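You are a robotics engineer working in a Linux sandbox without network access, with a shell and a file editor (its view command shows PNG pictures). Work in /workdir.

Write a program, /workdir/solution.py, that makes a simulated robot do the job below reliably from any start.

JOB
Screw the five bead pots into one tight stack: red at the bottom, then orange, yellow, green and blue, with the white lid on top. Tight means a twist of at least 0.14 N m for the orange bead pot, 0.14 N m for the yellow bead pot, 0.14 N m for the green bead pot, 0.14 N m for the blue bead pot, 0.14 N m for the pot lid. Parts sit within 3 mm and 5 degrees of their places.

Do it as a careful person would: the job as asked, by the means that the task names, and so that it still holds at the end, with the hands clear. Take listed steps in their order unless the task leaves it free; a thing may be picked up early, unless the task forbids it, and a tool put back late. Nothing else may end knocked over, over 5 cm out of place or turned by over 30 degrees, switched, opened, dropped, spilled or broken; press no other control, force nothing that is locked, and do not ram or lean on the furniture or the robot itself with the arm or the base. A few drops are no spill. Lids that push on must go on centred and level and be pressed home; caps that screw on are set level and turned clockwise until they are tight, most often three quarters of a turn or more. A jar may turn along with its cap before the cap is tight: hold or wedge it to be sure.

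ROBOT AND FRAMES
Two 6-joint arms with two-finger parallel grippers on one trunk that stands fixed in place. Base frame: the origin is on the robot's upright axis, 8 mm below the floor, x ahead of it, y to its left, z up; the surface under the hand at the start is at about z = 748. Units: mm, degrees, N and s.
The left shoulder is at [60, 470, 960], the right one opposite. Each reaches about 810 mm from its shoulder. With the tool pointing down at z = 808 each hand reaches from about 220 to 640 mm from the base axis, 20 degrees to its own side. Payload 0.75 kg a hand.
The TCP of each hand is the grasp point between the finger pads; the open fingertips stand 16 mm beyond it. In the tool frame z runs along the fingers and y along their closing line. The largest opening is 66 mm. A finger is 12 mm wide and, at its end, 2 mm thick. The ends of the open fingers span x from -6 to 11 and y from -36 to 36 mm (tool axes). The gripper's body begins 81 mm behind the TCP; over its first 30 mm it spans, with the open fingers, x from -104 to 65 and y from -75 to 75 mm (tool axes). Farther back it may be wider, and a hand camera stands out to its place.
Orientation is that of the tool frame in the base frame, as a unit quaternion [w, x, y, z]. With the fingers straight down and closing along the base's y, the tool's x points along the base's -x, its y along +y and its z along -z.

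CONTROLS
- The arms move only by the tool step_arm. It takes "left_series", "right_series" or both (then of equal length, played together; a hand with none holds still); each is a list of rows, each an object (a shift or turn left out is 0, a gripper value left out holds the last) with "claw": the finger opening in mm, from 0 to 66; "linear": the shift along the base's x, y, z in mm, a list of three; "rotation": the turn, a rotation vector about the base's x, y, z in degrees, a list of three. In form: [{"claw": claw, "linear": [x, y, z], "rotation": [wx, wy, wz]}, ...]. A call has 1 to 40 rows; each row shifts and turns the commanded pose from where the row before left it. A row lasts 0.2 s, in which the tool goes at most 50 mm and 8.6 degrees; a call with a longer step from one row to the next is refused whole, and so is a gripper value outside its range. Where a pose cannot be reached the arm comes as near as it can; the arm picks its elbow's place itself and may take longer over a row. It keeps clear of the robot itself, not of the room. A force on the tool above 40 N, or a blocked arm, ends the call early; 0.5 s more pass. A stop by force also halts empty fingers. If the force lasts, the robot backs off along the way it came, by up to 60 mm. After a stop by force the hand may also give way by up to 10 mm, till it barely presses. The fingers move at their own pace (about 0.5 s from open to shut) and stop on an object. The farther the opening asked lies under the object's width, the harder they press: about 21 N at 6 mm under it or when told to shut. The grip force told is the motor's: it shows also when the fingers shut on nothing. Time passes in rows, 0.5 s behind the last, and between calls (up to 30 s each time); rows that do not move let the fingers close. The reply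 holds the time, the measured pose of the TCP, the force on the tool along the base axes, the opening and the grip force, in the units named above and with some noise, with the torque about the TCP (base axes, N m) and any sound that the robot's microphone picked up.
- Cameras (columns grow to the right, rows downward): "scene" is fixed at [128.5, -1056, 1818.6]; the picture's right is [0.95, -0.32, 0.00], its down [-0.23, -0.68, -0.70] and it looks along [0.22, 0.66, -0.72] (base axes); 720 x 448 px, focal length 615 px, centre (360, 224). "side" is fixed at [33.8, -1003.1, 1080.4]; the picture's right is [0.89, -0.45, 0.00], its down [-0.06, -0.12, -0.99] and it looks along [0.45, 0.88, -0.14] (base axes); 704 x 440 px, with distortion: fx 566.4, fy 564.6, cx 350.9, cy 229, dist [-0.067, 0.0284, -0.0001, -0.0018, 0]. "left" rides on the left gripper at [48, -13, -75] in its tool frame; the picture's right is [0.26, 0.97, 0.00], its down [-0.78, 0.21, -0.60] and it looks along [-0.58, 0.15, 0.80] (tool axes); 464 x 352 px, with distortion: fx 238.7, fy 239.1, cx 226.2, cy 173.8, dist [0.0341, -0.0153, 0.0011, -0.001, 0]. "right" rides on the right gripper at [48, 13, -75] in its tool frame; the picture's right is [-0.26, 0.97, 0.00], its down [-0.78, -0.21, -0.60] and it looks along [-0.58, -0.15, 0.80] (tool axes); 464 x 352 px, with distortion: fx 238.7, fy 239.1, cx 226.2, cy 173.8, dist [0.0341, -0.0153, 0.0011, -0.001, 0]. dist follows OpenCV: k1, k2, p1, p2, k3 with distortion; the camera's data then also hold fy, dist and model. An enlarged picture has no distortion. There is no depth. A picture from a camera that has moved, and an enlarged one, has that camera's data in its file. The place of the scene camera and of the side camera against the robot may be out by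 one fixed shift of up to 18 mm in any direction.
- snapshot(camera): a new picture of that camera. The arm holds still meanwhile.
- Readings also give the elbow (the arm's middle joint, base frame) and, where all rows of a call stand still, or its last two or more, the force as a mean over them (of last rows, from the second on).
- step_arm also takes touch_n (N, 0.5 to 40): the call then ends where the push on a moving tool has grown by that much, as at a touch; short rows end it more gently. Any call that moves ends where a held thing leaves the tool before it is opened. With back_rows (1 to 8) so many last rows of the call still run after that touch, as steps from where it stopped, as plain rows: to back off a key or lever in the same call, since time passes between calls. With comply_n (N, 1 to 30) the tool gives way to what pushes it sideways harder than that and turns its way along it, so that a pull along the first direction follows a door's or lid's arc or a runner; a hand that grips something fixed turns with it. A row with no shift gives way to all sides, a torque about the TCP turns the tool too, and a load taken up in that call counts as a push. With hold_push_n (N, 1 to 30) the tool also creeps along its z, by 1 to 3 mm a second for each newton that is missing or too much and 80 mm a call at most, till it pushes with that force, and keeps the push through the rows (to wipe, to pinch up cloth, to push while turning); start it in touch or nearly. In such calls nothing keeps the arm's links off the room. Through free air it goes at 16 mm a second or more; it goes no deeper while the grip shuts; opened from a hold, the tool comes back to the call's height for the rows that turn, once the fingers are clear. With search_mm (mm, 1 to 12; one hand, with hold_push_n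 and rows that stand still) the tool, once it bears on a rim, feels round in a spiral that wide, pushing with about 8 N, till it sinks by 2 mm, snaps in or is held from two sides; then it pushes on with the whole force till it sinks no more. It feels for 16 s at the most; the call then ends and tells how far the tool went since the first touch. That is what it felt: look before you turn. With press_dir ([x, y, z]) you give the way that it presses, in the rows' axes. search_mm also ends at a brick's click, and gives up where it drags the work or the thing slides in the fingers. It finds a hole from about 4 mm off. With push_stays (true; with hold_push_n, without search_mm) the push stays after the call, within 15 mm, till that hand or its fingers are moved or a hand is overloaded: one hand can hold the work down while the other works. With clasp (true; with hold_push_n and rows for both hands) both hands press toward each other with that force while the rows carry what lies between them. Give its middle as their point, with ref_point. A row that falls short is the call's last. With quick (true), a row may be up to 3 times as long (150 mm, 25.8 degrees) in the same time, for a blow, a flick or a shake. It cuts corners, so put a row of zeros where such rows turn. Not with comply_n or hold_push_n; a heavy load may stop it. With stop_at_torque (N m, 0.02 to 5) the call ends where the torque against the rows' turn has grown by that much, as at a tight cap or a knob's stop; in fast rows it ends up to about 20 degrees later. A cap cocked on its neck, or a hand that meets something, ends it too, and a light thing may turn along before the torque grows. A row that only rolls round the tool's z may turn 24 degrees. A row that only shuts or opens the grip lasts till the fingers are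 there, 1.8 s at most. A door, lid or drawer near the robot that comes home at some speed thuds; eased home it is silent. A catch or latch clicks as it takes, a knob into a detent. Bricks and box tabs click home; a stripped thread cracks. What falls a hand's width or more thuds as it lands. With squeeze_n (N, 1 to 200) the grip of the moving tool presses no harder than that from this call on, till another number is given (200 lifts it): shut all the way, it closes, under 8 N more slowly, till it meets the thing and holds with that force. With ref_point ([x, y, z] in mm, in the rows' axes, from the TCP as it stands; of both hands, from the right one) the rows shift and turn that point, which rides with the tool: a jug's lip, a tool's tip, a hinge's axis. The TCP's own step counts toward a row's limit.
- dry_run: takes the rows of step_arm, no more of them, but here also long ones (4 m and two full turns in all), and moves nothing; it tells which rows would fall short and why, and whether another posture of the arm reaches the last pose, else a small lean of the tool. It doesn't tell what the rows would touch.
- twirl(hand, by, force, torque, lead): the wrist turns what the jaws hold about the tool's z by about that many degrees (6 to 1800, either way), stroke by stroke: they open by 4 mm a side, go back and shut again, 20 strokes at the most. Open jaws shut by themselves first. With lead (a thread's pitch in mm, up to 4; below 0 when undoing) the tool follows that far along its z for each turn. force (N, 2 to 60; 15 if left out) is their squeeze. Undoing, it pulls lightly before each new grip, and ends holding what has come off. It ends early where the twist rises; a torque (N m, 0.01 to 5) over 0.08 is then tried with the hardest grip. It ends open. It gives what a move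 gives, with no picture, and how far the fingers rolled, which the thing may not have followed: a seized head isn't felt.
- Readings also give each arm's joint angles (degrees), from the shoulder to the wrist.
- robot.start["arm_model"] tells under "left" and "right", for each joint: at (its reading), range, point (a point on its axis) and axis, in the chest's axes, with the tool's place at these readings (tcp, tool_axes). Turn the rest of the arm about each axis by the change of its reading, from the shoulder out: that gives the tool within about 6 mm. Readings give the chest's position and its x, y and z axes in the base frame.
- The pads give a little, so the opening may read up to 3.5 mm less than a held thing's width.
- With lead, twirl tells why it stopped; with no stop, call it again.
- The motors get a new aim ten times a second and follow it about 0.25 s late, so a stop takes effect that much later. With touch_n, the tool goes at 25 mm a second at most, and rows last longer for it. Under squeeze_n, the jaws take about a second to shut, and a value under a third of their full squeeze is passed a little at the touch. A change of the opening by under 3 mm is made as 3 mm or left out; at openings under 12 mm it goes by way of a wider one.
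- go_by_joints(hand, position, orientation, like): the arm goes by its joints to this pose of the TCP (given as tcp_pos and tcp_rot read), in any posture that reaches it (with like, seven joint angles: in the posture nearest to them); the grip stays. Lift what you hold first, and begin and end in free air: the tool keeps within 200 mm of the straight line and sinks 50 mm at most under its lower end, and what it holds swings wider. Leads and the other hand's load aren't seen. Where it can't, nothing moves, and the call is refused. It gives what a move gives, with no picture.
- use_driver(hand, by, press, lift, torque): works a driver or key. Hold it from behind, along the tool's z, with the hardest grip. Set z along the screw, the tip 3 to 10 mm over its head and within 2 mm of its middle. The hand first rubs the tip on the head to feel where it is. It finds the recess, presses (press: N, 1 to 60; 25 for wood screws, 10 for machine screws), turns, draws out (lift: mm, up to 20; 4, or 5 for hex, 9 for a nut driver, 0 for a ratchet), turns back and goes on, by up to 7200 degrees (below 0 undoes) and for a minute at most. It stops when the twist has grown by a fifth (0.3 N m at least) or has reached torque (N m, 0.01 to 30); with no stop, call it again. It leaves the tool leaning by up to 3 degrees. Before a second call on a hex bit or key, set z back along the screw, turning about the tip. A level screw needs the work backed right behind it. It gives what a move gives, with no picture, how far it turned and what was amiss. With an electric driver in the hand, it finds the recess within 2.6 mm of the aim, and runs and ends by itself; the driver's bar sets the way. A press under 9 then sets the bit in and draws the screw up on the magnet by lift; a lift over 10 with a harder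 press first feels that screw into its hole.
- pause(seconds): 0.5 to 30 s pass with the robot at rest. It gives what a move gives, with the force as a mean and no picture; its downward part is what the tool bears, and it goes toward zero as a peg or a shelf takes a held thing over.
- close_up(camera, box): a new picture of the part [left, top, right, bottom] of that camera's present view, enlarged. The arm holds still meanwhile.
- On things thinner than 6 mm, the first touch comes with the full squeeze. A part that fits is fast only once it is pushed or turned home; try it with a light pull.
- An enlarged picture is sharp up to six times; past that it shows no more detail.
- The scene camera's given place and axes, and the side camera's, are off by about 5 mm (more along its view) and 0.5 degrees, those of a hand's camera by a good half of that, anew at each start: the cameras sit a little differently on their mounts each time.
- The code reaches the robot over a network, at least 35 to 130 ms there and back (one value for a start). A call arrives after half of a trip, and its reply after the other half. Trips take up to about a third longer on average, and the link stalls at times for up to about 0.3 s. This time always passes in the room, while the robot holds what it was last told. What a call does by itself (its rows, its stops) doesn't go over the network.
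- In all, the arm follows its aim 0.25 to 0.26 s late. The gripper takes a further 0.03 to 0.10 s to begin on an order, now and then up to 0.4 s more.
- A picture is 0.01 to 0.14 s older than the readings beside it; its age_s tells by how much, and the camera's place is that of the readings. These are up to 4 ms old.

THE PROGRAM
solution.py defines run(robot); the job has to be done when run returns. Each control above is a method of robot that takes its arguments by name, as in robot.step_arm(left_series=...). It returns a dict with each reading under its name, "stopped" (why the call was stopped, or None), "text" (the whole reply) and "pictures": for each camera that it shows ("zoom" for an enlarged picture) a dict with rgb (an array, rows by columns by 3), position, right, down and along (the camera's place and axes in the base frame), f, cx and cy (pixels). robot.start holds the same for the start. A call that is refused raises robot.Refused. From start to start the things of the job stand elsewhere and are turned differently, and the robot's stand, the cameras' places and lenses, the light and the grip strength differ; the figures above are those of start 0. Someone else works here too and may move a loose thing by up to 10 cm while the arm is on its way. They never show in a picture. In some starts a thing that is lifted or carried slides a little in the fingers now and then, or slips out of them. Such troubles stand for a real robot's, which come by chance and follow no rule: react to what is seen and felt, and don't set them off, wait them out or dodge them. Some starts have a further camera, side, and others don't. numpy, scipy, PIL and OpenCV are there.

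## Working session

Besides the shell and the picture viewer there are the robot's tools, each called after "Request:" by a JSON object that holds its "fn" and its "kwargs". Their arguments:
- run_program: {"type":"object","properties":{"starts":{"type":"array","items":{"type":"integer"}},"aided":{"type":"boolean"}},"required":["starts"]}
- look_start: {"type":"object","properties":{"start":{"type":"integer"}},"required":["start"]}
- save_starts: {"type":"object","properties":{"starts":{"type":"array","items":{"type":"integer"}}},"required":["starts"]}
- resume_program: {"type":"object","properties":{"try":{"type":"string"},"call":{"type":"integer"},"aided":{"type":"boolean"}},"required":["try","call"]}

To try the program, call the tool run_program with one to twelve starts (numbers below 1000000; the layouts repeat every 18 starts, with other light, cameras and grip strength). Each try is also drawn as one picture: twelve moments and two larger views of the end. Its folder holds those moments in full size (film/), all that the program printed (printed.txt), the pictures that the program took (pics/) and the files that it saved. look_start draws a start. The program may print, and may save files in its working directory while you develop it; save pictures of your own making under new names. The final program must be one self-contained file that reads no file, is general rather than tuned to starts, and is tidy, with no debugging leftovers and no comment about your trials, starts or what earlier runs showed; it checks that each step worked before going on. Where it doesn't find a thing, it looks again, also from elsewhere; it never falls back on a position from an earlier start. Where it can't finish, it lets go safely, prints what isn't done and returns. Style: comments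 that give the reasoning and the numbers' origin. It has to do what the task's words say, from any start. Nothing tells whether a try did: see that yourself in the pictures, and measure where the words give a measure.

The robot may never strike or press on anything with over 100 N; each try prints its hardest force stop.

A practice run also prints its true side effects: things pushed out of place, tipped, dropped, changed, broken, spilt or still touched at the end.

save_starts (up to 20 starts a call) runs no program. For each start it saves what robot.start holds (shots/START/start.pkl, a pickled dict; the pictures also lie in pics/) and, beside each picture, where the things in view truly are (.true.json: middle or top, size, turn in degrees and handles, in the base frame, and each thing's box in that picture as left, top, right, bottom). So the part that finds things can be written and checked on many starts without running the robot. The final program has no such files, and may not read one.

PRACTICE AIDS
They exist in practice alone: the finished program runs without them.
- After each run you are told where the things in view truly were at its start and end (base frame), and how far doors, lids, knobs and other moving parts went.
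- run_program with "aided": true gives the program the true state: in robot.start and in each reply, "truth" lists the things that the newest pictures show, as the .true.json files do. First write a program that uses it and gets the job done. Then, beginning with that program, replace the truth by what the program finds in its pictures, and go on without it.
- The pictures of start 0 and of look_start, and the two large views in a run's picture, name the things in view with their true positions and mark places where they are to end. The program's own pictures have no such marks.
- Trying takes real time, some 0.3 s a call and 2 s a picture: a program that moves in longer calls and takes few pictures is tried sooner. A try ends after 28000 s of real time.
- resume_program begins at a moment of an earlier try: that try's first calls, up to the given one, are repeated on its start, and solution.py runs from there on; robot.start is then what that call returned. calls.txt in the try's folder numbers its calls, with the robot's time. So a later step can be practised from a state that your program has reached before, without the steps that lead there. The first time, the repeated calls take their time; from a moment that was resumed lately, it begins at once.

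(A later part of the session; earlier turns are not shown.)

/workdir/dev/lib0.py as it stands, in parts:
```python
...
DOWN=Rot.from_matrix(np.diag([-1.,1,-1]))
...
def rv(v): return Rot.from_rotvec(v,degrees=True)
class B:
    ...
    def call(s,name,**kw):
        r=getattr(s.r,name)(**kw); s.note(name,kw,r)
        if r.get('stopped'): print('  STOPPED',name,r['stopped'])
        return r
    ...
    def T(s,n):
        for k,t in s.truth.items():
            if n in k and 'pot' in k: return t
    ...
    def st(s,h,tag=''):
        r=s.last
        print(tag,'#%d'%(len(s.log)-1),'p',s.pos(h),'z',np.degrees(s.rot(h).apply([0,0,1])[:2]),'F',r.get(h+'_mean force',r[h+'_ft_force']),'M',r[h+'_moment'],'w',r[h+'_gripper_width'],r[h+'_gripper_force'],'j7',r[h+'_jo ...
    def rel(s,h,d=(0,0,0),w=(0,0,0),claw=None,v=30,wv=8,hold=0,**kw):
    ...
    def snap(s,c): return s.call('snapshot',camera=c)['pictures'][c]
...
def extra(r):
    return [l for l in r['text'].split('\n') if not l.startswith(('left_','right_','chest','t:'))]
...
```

View /workdir/m.png

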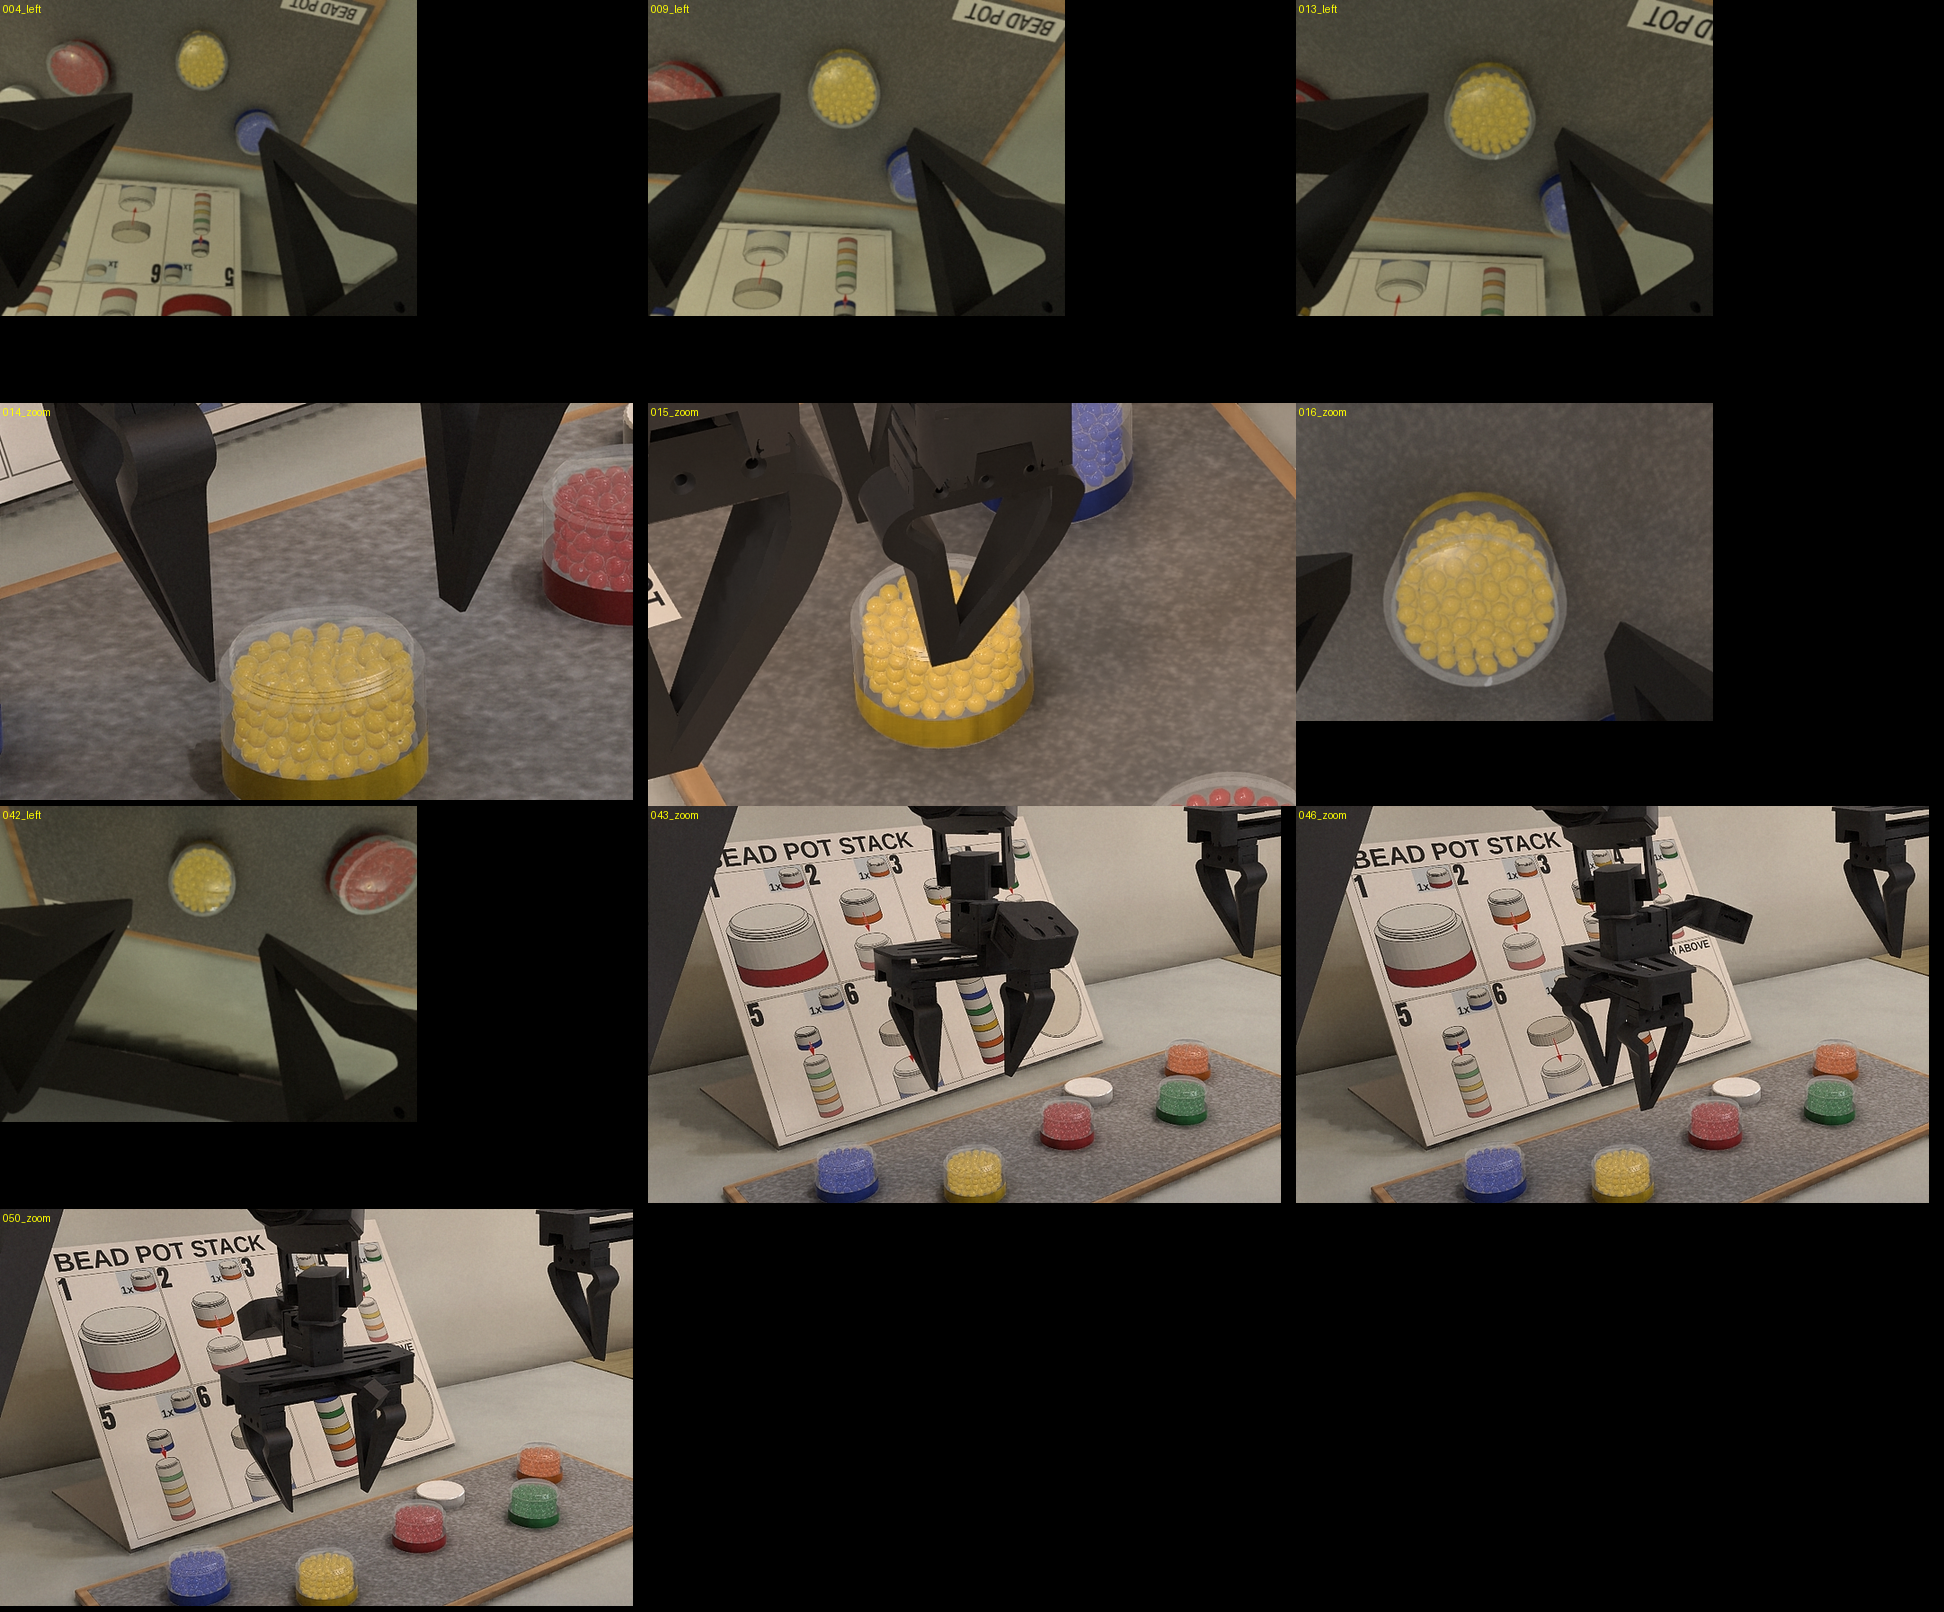

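```bash
cd /workdir; cat > dev/kin.py <<'E'
class Kin:
    IDX=[0,1,3,4,5,6]
    def __init__(s,m,chest):
        s.at=np.radians(m['at'])[s.IDX]; s.ax=np.array(m['axis'])[s.IDX]; s.ax/=np.linalg.norm(s.ax,axis=1)[:,None]
        s.pt=np.array(m['point'])[s.IDX]+chest; s.tcp=np.array(m['tcp'])+chest
        s.R=Rot.from_matrix(np.array(m['tool_axes']).T).as_matrix()
    def fk(s,q):
        R=np.eye(3);t=np.zeros(3);A=[];P=[]
        Ms=Rot.from_rotvec(s.ax*(q-s.at)[:,None]).as_matrix()
        for a,p,M in zip(s.ax,s.pt,Ms):
            A.append(R@a);P.append(R@p+t)
            t=t+R@(p-M@p);R=R@M
        p=R@s.tcp+t;A=np.array(A)
        J=np.vstack([np.cross(A,p-np.array(P)).T,A.T])
        return p,Rot.from_matrix(R@s.R),J
    def ik(s,p,R,q):
        W=np.array([1,1,1,200,200,200.])
        for i in range(60):
            p1,R1,J=s.fk(q);e=np.r_[p-p1,(R*R1.inv()).as_rotvec()]*W
            if np.linalg.norm(e)<1e-3: break
            J=J*W[:,None]
            d=np.linalg.solve(J.T@J+np.eye(6)*4,J.T@e)
            q=q+d*min(1,0.3/np.abs(d).max())
        return q
E
cat > dev/e2.py <<'E'
def main(b):
    rng=np.random.default_rng(0)
    for h,sg in (('left',1),('right',-1)):
        r=b.call('dry_run',**{h+'_series':[{'linear':[0,0,0]}]}); print(r['text'][:600])
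        r=b.call('dry_run',**{h+'_series':[{'linear':[500,0,0]}]}); print(r['text'][:600])
        r=b.call('go_by_joints',hand=h,position=[340,sg*300,900],orientation=[0,0,1,0]); b.st(h,'gbj'); print(extra(r))
    for h,sg in (('left',1),('right',-1)):
        P=np.array([340,sg*300,900.])
        for Q in ([460,sg*135,860],[500,sg*220,880],[340,0,830],[340,0,950],[340,sg*300,900]):
            b.rel(h,np.array(Q)-P); P=np.array(Q,float); b.st(h,str(Q))
            b.call('pause',seconds=1); b.st(h,'  pause')
            b.snap(h)
            for i in range(8):
                d=rng.normal(size=3)*5; w=rng.normal(size=3)*1.5
                b.rel(h,d,w,hold=4); b.rel(h,-d,-w,hold=4)
E
cat dev/lib0.py dev/e2.py > solution.py
```

```text
(no output)
```

Request:
{"fn": "run_program", "kwargs": {"starts": [7], "aided": true}}

```text
start 7: the program ran to its end; ended at 307 s after 196 calls; force stops 0; side effects: none; picture: runs/004_start7/film.png
truly, at the start (base frame, mm): red bead pot middle [504.0, 18.0, 764.0], turned -85.0 degrees; orange bead pot middle [563.0, -177.0, 764.0], turned -85.0 degrees; yellow bead pot middle [463.0, 135.0, 764.0], turned -85.0 degrees; green bead pot middle [486.0, -104.0, 764.0], turned -85.0 degrees; blue bead pot middle [525.0, 221.0, 764.0], turned -85.0 degrees; pot lid middle [571.0, -51.0, 753.0], turned -85.0 degrees; bead pot board middle [504.0, 18.0, 743.0], turned -85.0 degrees
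truly, at the end (base frame, mm): red bead pot middle [504.0, 18.0, 764.0], turned -85.0 degrees; orange bead pot middle [563.0, -177.0, 764.0], turned -85.0 degrees; yellow bead pot middle [463.0, 135.0, 764.0], turned -85.0 degrees; green bead pot middle [486.0, -104.0, 764.0], turned -85.0 degrees; blue bead pot middle [525.0, 221.0, 764.0], turned -85.0 degrees; pot lid middle [571.0, -51.0, 753.0], turned -85.0 degrees; bead pot board middle [504.0, 18.0, 743.0], turned -85.0 degrees
ture reaches the last pose from here)
gbj #6 p [ 337.4 -300.   892.6] z [-1.26 -0.69] F [1.6, 2.9, -0.5] M [-0.03, 0.03, -0.04] w 66.0 0.0 j7 31.0
[]
[460, 135, 860] #7 p [457.4 139.4 850.7] z [-1.03  1.03] F [-3.9, 2.8, -1.0] M [-0.04, -0.04, -0.04] w 66.0 0.0 j7 39.6
  pause #8 p [457.8 139.1 850.8] z [-1.14  1.03] F [-3.6, 3.44, 0.14] M [-0.03, -0.03, -0.07] w 66.0 0.0 j7 39.6
[500, 220, 880] #26 p [496.9 219.4 861.5] z [-1.83  0.91] F [4.1, -2.8, -0.7] M [-0.04, -0.07, 0.04] w 66.0 0.0 j7 30.0
  pause #27 p [496.6 219.5 862.1] z [-1.83  0.91] F [4.36, -2.78, -0.98] M [-0.03, -0.06, 0.02] w 66.0 0.1 j7 29.9
[340, 0, 830] #45 p [336.9   5.3 821.5] z [-0.8   1.15] F [-2.9, 5.6, 0.8] M [-0.01, 0.01, -0.01] w 66.0 0.1 j7 58.7
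  pause #46 p [337.3   4.8 821.4] z [-0.8   1.26] F [-2.92, 4.74, 0.56] M [-0.01, -0.01, -0.02] w 66.0 0.0 j7 58.8
[340, 0, 950] #64 p [336.1   1.8 924.4] z [-1.72  2.52] F [-0.2, -0.6, -1.2] M [0.0, -0.02, 0.02] w 66.0 0.1 j7 59.4
  pause #65 p [336.2   1.9 925.3] z [-1.72  2.63] F [-0.51, 0.41, -1.92] M [-0.02, -0.01, 0.04] w 66.0 0.0 j7 59.4
[340, 300, 900] #83 p [336.6 299.2 893.9] z [-1.15  0.69] F [2.4, -1.9, -0.5] M [0.0, 0.04, 0.03] w 66.0 0.0 j7 31.8
  pause #84 p [335.8 299.5 894. ] z [-1.15  0.69] F [2.43, -1.71, -0.41] M [0.03, 0.04, 0.05] w 66.0 0.0 j7 31.7
[460, -135, 860] #102 p [ 455.6 -140.8  849.6] z [-1.03 -0.81] F [-2.7, -2.8, 0.1] M [0.02, -0.03, 0.02] w 66.0 0.0 j7 39.4
  pause #103 p [ 456.7 -139.9  849.4] z [-1.03 -0.8 ] F [-3.23, -3.1, 0.18] M [0.03, -0.05, 0.04] w 66.0 0.0 j7 39.4
[500, -220, 880] #121 p [ 496.3 -219.9  860.1] z [-1.61 -1.14] F [4.2, 2.0, -0.4] M [0.03, 0.03, -0.02] w 66.0 0.0 j7 30.2
  pause #122 p [ 495.9 -220.1  860.1] z [-1.72 -1.14] F [3.31, 2.08, -0.98] M [-0.01, -0.05, -0.02] w 66.0 0.0 j7 30.1
[340, 0, 830] #140 p [337.   -5.  821.5] z [-0.69 -1.15] F [-2.5, -4.7, 0.8] M [0.01, -0.01, 0.03] w 66.0 0.0 j7 58.9
  pause #141 p [337.   -5.  821.5] z [-0.69 -1.15] F [-1.73, -3.43, 0.46] M [-0.03, 0.01, 0.05] w 66.0 0.0 j7 59.0
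[340, 0, 950] #159 p [334.7  -3.1 925.8] z [-1.49 -2.52] F [0.7, 1.4, -0.3] M [-0.01, -0.03, -0.06] w 66.0 0.1 j7 59.6
  pause #160 p [334.6  -3.2 925.9] z [-1.49 -2.63] F [0.69, 1.15, -1.59] M [0.03, -0.05, 0.0] w 66.0 0.1 j7 59.6
[340, -300, 900] #178 p [ 336.8 -299.8  893.8] z [-1.49 -0.57] F [2.4, 1.2, -1.0] M [0.02, 0.04, -0.04] w 66.0 0.1 j7 31.4
  pause #179 p [ 336.4 -300.   893.6] z [-1.49 -0.57] F [2.42, 1.9, -0.58] M [-0.01, 0.05, -0.06] w 66.0 0.0 j7 31.4
```

```bash
cd /workdir; head -c 1200 runs/004_start7/printed.txt; cat > dev/a2.py <<'E'
exec(open('/workdir/dev/lib0.py').read()); exec(open('/workdir/dev/kin.py').read())
L=pickle.load(open('/workdir/runs/004_start7/log.pkl','rb'))
st=L[0][2]
for h in ('left','right'):
    K=Kin(st['arm_model'][h],np.array([0,0,960.]))
    P=None;rows=[]
    for n,kw,r,_ in L[1:]:
        if n=='go_by_joints' and kw['hand']==h: P=np.array(kw['position'],float);R=DOWN
        elif n=='step_arm' and h+'_series' in kw:
            for row in kw[h+'_series']:
                P=P+row.get('linear',[0,0,0]);R=rv(row.get('rotation',[0,0,0]))*R
        else: continue
        q=np.radians(r[h+'_joint angles'])[K.IDX]
        p=np.array(r[h+'_tcp_pos']);Rm=Rot.from_quat(r[h+'_tcp_rot'],scalar_first=True)
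        qm=K.ik(p,Rm,q); qc=K.ik(P,R,q)
        p1,R1,J=K.fk(qm)
        tau=J.T@np.r_[np.array(r.get(h+'_mean force',r[h+'_ft_force']))/1000,r[h+'_moment']]
        rows.append(np.r_[np.degrees(qc-qm),tau,np.degrees(qm-q),np.degrees(qm)])
    A=np.array(rows)
    print(h,'ik-read mean',A[:,12:18].mean(0),'sd',A[:,12:18].std(0))
    print(A[1:14,:12])
    for j in range(6):
        print(j,'lag range',np.percentile(A[:,j],[0,10,50,90,100]),'tau',np.percentile(A[:,6+j],[0,10,50,90,100]),'fit',np.polyfit(A[:,6+j],A[:,j],1),np.corrcoef(A[:,6+j],A[:,j])[0,1].round(2))
    for k in range(5): 
        S=A[1+17*k:18+17*k]; print(S[:,18:].mean(0),S[:,:6].min(0),S[:,:6].max(0))
E
python3 dev/a2.py
```

```text
every row is in reach
left hand would fall short: row 1 (row 1: the arm is stretched; short by 335.0 mm and 0.0 degrees; no clear posture reaches the last pose from here)
gbj #3 p [337.8 299.3 893. ] z [-1.37  0.8 ] F [2.6, -2.4, -0.5] M [-0.03, 0.04, 0.06] w 66.0 0.1 j7 31.4
[]
every row is in reach
right hand would fall short: row 1 (row 1: the arm is stretched; short by 386.0 mm and 0.0 degrees; no clear posture reaches the last pose from here)
gbj #6 p [ 337.4 -300.   892.6] z [-1.26 -0.69] F [1.6, 2.9, -0.5] M [-0.03, 0.03, -0.04] w 66.0 0.0 j7 31.0
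[]
[460, 135, 860] #7 p [457.4 139.4 850.7] z [-1.03  1.03] F [-3.9, 2.8, -1.0] M [-0.04, -0.04, -0.04] w 66.0 0.0 j7 39.6
  pause #8 p [457.8 139.1 850.8] z [-1.14  1.03] F [-3.6, 3.44, 0.14] M [-0.03, -0.03, -0.07] w 66.0 0.0 j7 39.6
[500, 220, 880] #26 p [496.9 219.4 861.5] z [-1.83  0.91] F [4.1, -2.8, -0.7] M [-0.04, -0.07, 0.04] w 66.0 0.0 j7 30.0
  pause #27 p [496.6 219.5 862.1] z [-1.83  0.91] F [4.36, -2.78, -0.98] M [-0.03, -0.06, 0.02] w 66.0 0.1 j7 29.9
[340, 0, 830] #45 p [336.9   5.3 821.5] z [-0.8   1.15] F [-2.9, 5.6, 0.8] M [-0.01, 0.01, -0.01] w 66.0 0.1 j7 58.7
  pause #46 p [337.3   4.8 821.4] z [-0.8   1.26] Fleft ik-read mean [ 0.   -0.   -0.01  0.   -0.   -0.01] sd [0.04 0.05 0.08 0.06 0.09 0.07]
[[ 0.14 -0.72 -0.56  0.14 -0.17  0.21  0.22  0.98  1.66  0.06  0.89 -0.04]
 [ 0.23 -1.26 -0.17 -0.14 -0.26  0.24 -0.13  0.18  0.59 -0.04  0.43 -0.03]
 [-0.   -0.91 -0.19 -0.04 -0.36 -0.33  0.02  0.39  1.    0.01  0.66  0.03]
 [-0.4  -1.6   0.48  0.14 -0.46 -0.27  0.16 -0.45 -1.02  0.04 -0.6   0.01]
 [ 0.22 -0.84 -0.75 -0.07 -0.28  0.25 -0.09  0.34  1.02 -0.03  0.66 -0.01]
 [ 0.23 -2.27  0.33  0.15 -0.3   0.27  0.09 -0.06 -1.35 -0.03 -1.03 -0.06]
 [-0.25 -0.44 -1.13 -0.22  0.25 -0.07  0.06  0.37  1.29  0.04  0.88  0.02]
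 [-0.01 -0.46 -1.09 -0.01  0.1   0.15  0.    0.37  1.34 -0.02  0.94 -0.04]
 [-0.27 -0.71 -0.7  -0.02 -0.21 -0.04  0.16  0.3   1.    0.05  0.7   0.03]
 [-0.25 -0.71 -0.34  0.03 -0.01 -0.15  0.14 -0.54 -0.78  0.02 -0.4   0.02]
 [ 0.31 -0.67 -1.19 -0.2   0.38  0.15 -0.26  0.16  0.57 -0.05  0.38  0.02]
 [ 0.18 -0.7  -0.78  0.18  0.11  0.31 -0.31  0.28  0.76 -0.08  0.48 -0.02]
 [-0.39 -0.66 -0.95  0.23 -0.08 -0.47  0.2   0.54  1.32  0.05  0.88 -0.01]]
0 lag range [-0.57 -0.47 -0.17  0.29  0.38] tau [-0.31 -0.15  0.01  0.16  0.24] fit [-1.77 -0.08] -0.7
1 lag range [-2.51 -2.22 -0.83 -0.33  0.05] tau [-0.64 -0.37  0.16  0.63  0.98] fit [ 0.69 -1.17] 0.38
2 lag range [-1.81 -1.2  -0.6   0.23  0.71] tau [-1.67 -1.36  0.26  1.43  1.66] fit [-0.42 -0.47] -0.79
3 lag range [-0.33 -0.21 -0.02  0.22  0.37] tau [-0.1  -0.07  0.    0.06  0.19] fit [ 0.53 -0.02] 0.17
4 lag range [-0.7  -0.41 -0.11  0.34  0.67] tau [-1.53 -1.05 -0.    0.99  1.26] fit [ 0.11 -0.07] 0.3
5 lag range [-0.75 -0.43 -0.05  0.34  0.6 ] tau [-0.06 -0.04 -0.    0.06  0.08] fit [-5.5  -0.03] -0.64
[39.96 40.33 69.65 -0.13 71.52 40.3 ] [-0.4  -2.27 -1.19 -0.23 -0.46 -0.47] [ 0.38 -0.44  0.48  0.23  0.42  0.33]
[29.4  35.76 73.91  0.27 71.69 29.54] [-0.57 -2.24 -1.42 -0.33 -0.28 -0.54] [ 0.35 -0.54  0.25  0.37  0.67  0.6 ]
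[59.37 48.19 61.17  0.25 72.26 59.54] [-0.57 -2.51 -1.21 -0.21 -0.7  -0.75] [ 0.26 -0.36  0.71  0.31  0.27  0.53]
[59.25 43.76 46.85 -0.06 91.1  58.87] [-0.38 -2.33 -1.81 -0.26 -0.44 -0.48] [ 0.37 -0.26  0.35  0.12  0.61  0.59]
[ 31.65   2.96 119.99  -0.39  58.04  31.87] [-0.49 -1.12 -1.07 -0.28 -0.58 -0.64] [0.3  0.05 0.24 0.32 0.19 0.36]
right ik-read mean [ 0.    0.    0.02  0.   -0.02  0.01] sd [0.04 0.05 0.09 0.05 0.09 0.07]
[[ 0.2  -0.23 -1.7  -0.04  0.62  0.55 -0.2   0.34  1.11 -0.09  0.74 -0.02]
 [-0.33 -0.56 -1.05  0.18  0.29 -0.43  0.05  0.51  1.31  0.02  0.88  0.05]
 [ 0.22 -2.19 -0.19 -0.29  0.08  0.43 -0.2   0.1  -1.13 -0.05 -1.   -0.02]
 [ 0.06 -0.55 -0.94 -0.28  0.15  0.18  0.07  0.43  1.29  0.05  0.87 -0.03]
 [-0.41 -2.18  0.08  0.28 -0.23 -0.51  0.11 -0.   -1.22  0.01 -1.    0.02]
 [-0.32 -2.32  0.27  0.12 -0.22 -0.37  0.14 -0.08 -1.32  0.05 -1.04  0.03]
 [ 0.17 -1.11 -0.52 -0.18 -0.01  0.57 -0.11  0.36  0.8  -0.07  0.47 -0.06]
 [ 0.09 -0.56 -0.9  -0.42 -0.02  0.38 -0.09  0.41  1.25  0.01  0.86 -0.02]
 [-0.31 -1.15 -0.46  0.15 -0.16 -0.7  -0.03  0.33  0.69  0.01  0.43  0.04]
 [ 0.19 -1.53  0.01 -0.24 -0.04  0.12 -0.16 -0.37 -0.78 -0.09 -0.47 -0.05]
 [-0.45 -1.26 -0.92  0.15  0.4  -0.5   0.1   0.61  0.91  0.09  0.46  0.06]
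 [-0.01 -0.72 -0.71  0.02 -0.05  0.22 -0.03  0.38  1.25 -0.02  0.91 -0.04]
 [-0.28 -1.99 -0.49 -0.15  0.36 -0.11  0.05 -0.01 -1.21  0.05 -0.97  0.03]]
0 lag range [-0.45 -0.37 -0.11  0.24  0.39] tau [-0.28 -0.13 -0.    0.13  0.49] fit [-1.18 -0.08] -0.58
1 lag range [-2.57 -2.16 -1.14 -0.35  0.22] tau [-0.54 -0.32  0.17  0.62  0.77] fit [ 0.87 -1.33] 0.42
2 lag range [-2.03 -1.17 -0.54  0.06  0.6 ] tau [-1.62 -1.35  0.13  1.3   1.46] fit [-0.34 -0.58] -0.67
3 lag range [-0.44 -0.29 -0.01  0.19  0.37] tau [-0.1  -0.06  0.01  0.07  0.29] fit [ 0.17 -0.03] 0.05
4 lag range [-0.59 -0.31 -0.02  0.37  0.78] tau [-1.37 -1.14 -0.05  0.98  1.24] fit [0.06 0.01] 0.18
5 lag range [-0.73 -0.52 -0.11  0.33  0.57] tau [-0.07 -0.05  0.01  0.05  0.09] fit [-6.08 -0.05] -0.7
[40.13 41.31 68.88 -0.18 71.63 40.33] [-0.45 -2.32 -1.7  -0.42 -0.23 -0.7 ] [ 0.22 -0.23  0.27  0.28  0.62  0.57]
[29.87 36.41 73.14 -0.46 72.45 30.  ] [-0.44 -2.21 -1.16 -0.44 -0.59 -0.59] [ 0.29 -0.37  0.36  0.37  0.4   0.29]
[59.25 49.24 59.74 -0.16 73.11 59.3 ] [-0.41 -2.31 -1.34 -0.35 -0.41 -0.72] [ 0.34 -0.19  0.11  0.31  0.36  0.49]
[59.3  43.97 46.12  0.3  91.88 59.45] [-0.36 -2.57 -2.03 -0.29 -0.56 -0.61] [ 0.39 -0.24  0.6   0.32  0.78  0.5 ]
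[ 31.66   2.97 119.96  -0.12  57.83  31.53] [-0.45 -1.29 -1.06 -0.41 -0.53 -0.73] [0.35 0.22 0.23 0.24 0.07 0.39]
```

```bash
cd /workdir; cat > dev/vis0.py <<'E'
import cv2
from scipy.optimize import least_squares
class Cam:
    def __init__(s,p):
        s.rgb=np.asarray(p['rgb']); s.C=np.array(p['position'],float)
        s.R=Rot.from_matrix(np.array([p['right'],p['down'],p['along']]).T)
        s.f=np.array([p['f'],p.get('fy',p['f'])]); s.c=np.array([p['cx'],p['cy']]); s.d=np.array(p.get('dist',np.zeros(5)))
    def pj(s,X):
        x=X[...,0]/X[...,2];y=X[...,1]/X[...,2];r=np.minimum(x*x+y*y,2.5);k1,k2,p1,p2,k3=s.d
        g=1+k1*r+k2*r*r+k3*r**3
        return np.stack([x*g+2*p1*x*y+p2*(r+2*x*x),y*g+p1*(r+2*y*y)+2*p2*x*y],-1)*s.f+s.c-0.5
    def proj(s,P,e=np.zeros(6)):
        R=(rv(e[3:])*s.R).as_matrix()
        X=(P-s.C-e[:3])@R
        X[...,2]=np.maximum(X[...,2],1)
        return s.pj(X)
LAY={'red':(0,0),'orange':(40,-200),'yellow':(-30,120),'green':(-30,-120),'blue':(40,200),'lid':(60,-75)}
def board_pose(tr):
    A=[];Bv=[]
    for n,l in LAY.items():
        t=[t for t in tr if n in t['name'] and 'pot' in t['name']]
        if t: A.append(l);Bv.append(t[0]['centre'][:2]);z=t[0]['foot_top_z'][0]
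    A=np.array(A,float);Bv=np.array(Bv);a=A-A.mean(0);b=Bv-Bv.mean(0)
    th=np.arctan2((a[:,0]*b[:,1]-a[:,1]*b[:,0]).sum(),(a*b).sum())
    R=Rot.from_euler('z',th)
    return np.r_[Bv.mean(0),z]-R.apply(np.r_[A.mean(0),0]),R
def samp(img,uv):
    sh=uv.shape[:-1]; uv=uv.reshape(-1,sh[-1],2).astype(np.float32)
    o=cv2.remap(img,uv[...,0],uv[...,1],cv2.INTER_LINEAR,borderValue=0)
    return o.reshape(sh+img.shape[2:])
E
cat > dev/a3.py <<'E'
for f in ('lib0','kin','vis0'): exec(open(f'/workdir/dev/{f}.py').read())
L=pickle.load(open('/workdir/runs/004_start7/log.pkl','rb'))
c,R=board_pose(L[0][2]['truth'])
ims=[]
for n,kw,r,last in L:
    for k,p in r['pictures'].items():
        if k in('left','right'):
            cam=Cam(p);im=cam.rgb.copy()
            cs=np.array([[-110,-280,0],[110,-280,0],[110,280,0],[-110,280,0],[-110,-280,0.]])
            P=np.vstack([np.linspace(cs[i],cs[i+1],30) for i in range(4)])
            for u in cam.proj(c+R.apply(P)): cv2.circle(im,tuple(int(x) for x in np.clip(u,-999,999)),1,(255,0,255),-1)
            ims.append(im)
W=np.vstack([np.hstack(ims[i:i+4]) for i in (0,4,8)])
cv2.imwrite('/workdir/m.png',W[...,::-1])
E
python3 dev/a3.py
```

```text
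(no output)
```

View /workdir/m.png

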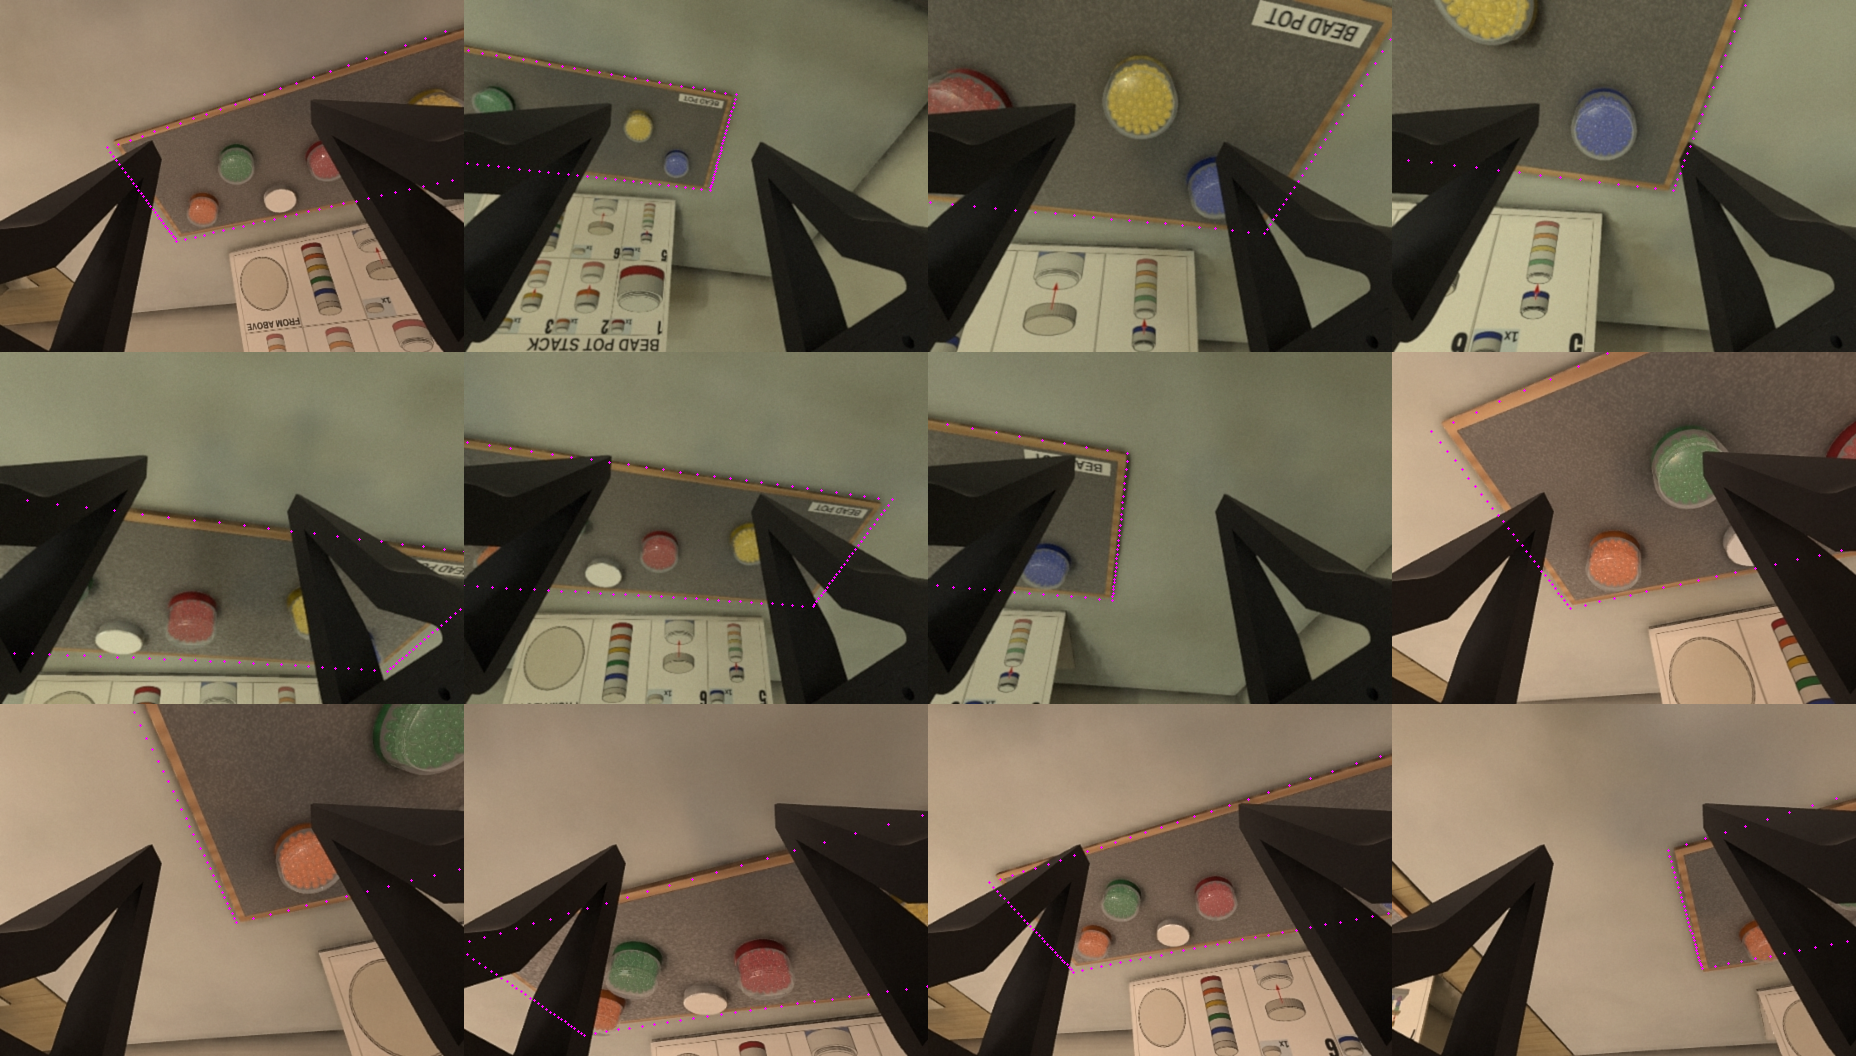

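```bash
cd /workdir; cat > dev/a4.py <<'E'
for f in ('lib0','kin','vis0'): exec(open(f'/workdir/dev/{f}.py').read())
import json
ims=[]
for s in range(18):
    d=pickle.load(open(f'shots/{s}/start.pkl','rb'))
    tr=sum([json.load(open(f'shots/{s}/pics/000_{c}.true.json'))['things'] for c in d['pictures']],[])
    c,R=board_pose(tr)
    for k,p in d['pictures'].items():
        if k in('left','right') and abs(p['position'][1])<400:
            cam=Cam(p);im=cam.rgb.copy()
            cs=np.array([[-110,-280,0],[110,-280,0],[110,280,0],[-110,280,0],[-110,-280,0.]])
            P=np.vstack([np.linspace(cs[i],cs[i+1],30) for i in range(4)])
            for u in cam.proj(c+R.apply(P)): cv2.circle(im,tuple(int(x) for x in np.clip(u,-999,999)),1,(255,0,255),-1)
            ims.append(im[0:260,:380] if k=='left' else im[0:260,84:])
print(len(ims))
W=np.vstack([np.hstack(ims[i:i+5]) for i in range(0,30,5)])
cv2.imwrite('/workdir/m.png',W[...,::-1])
E
python3 dev/a4.py
```

```text
30
```

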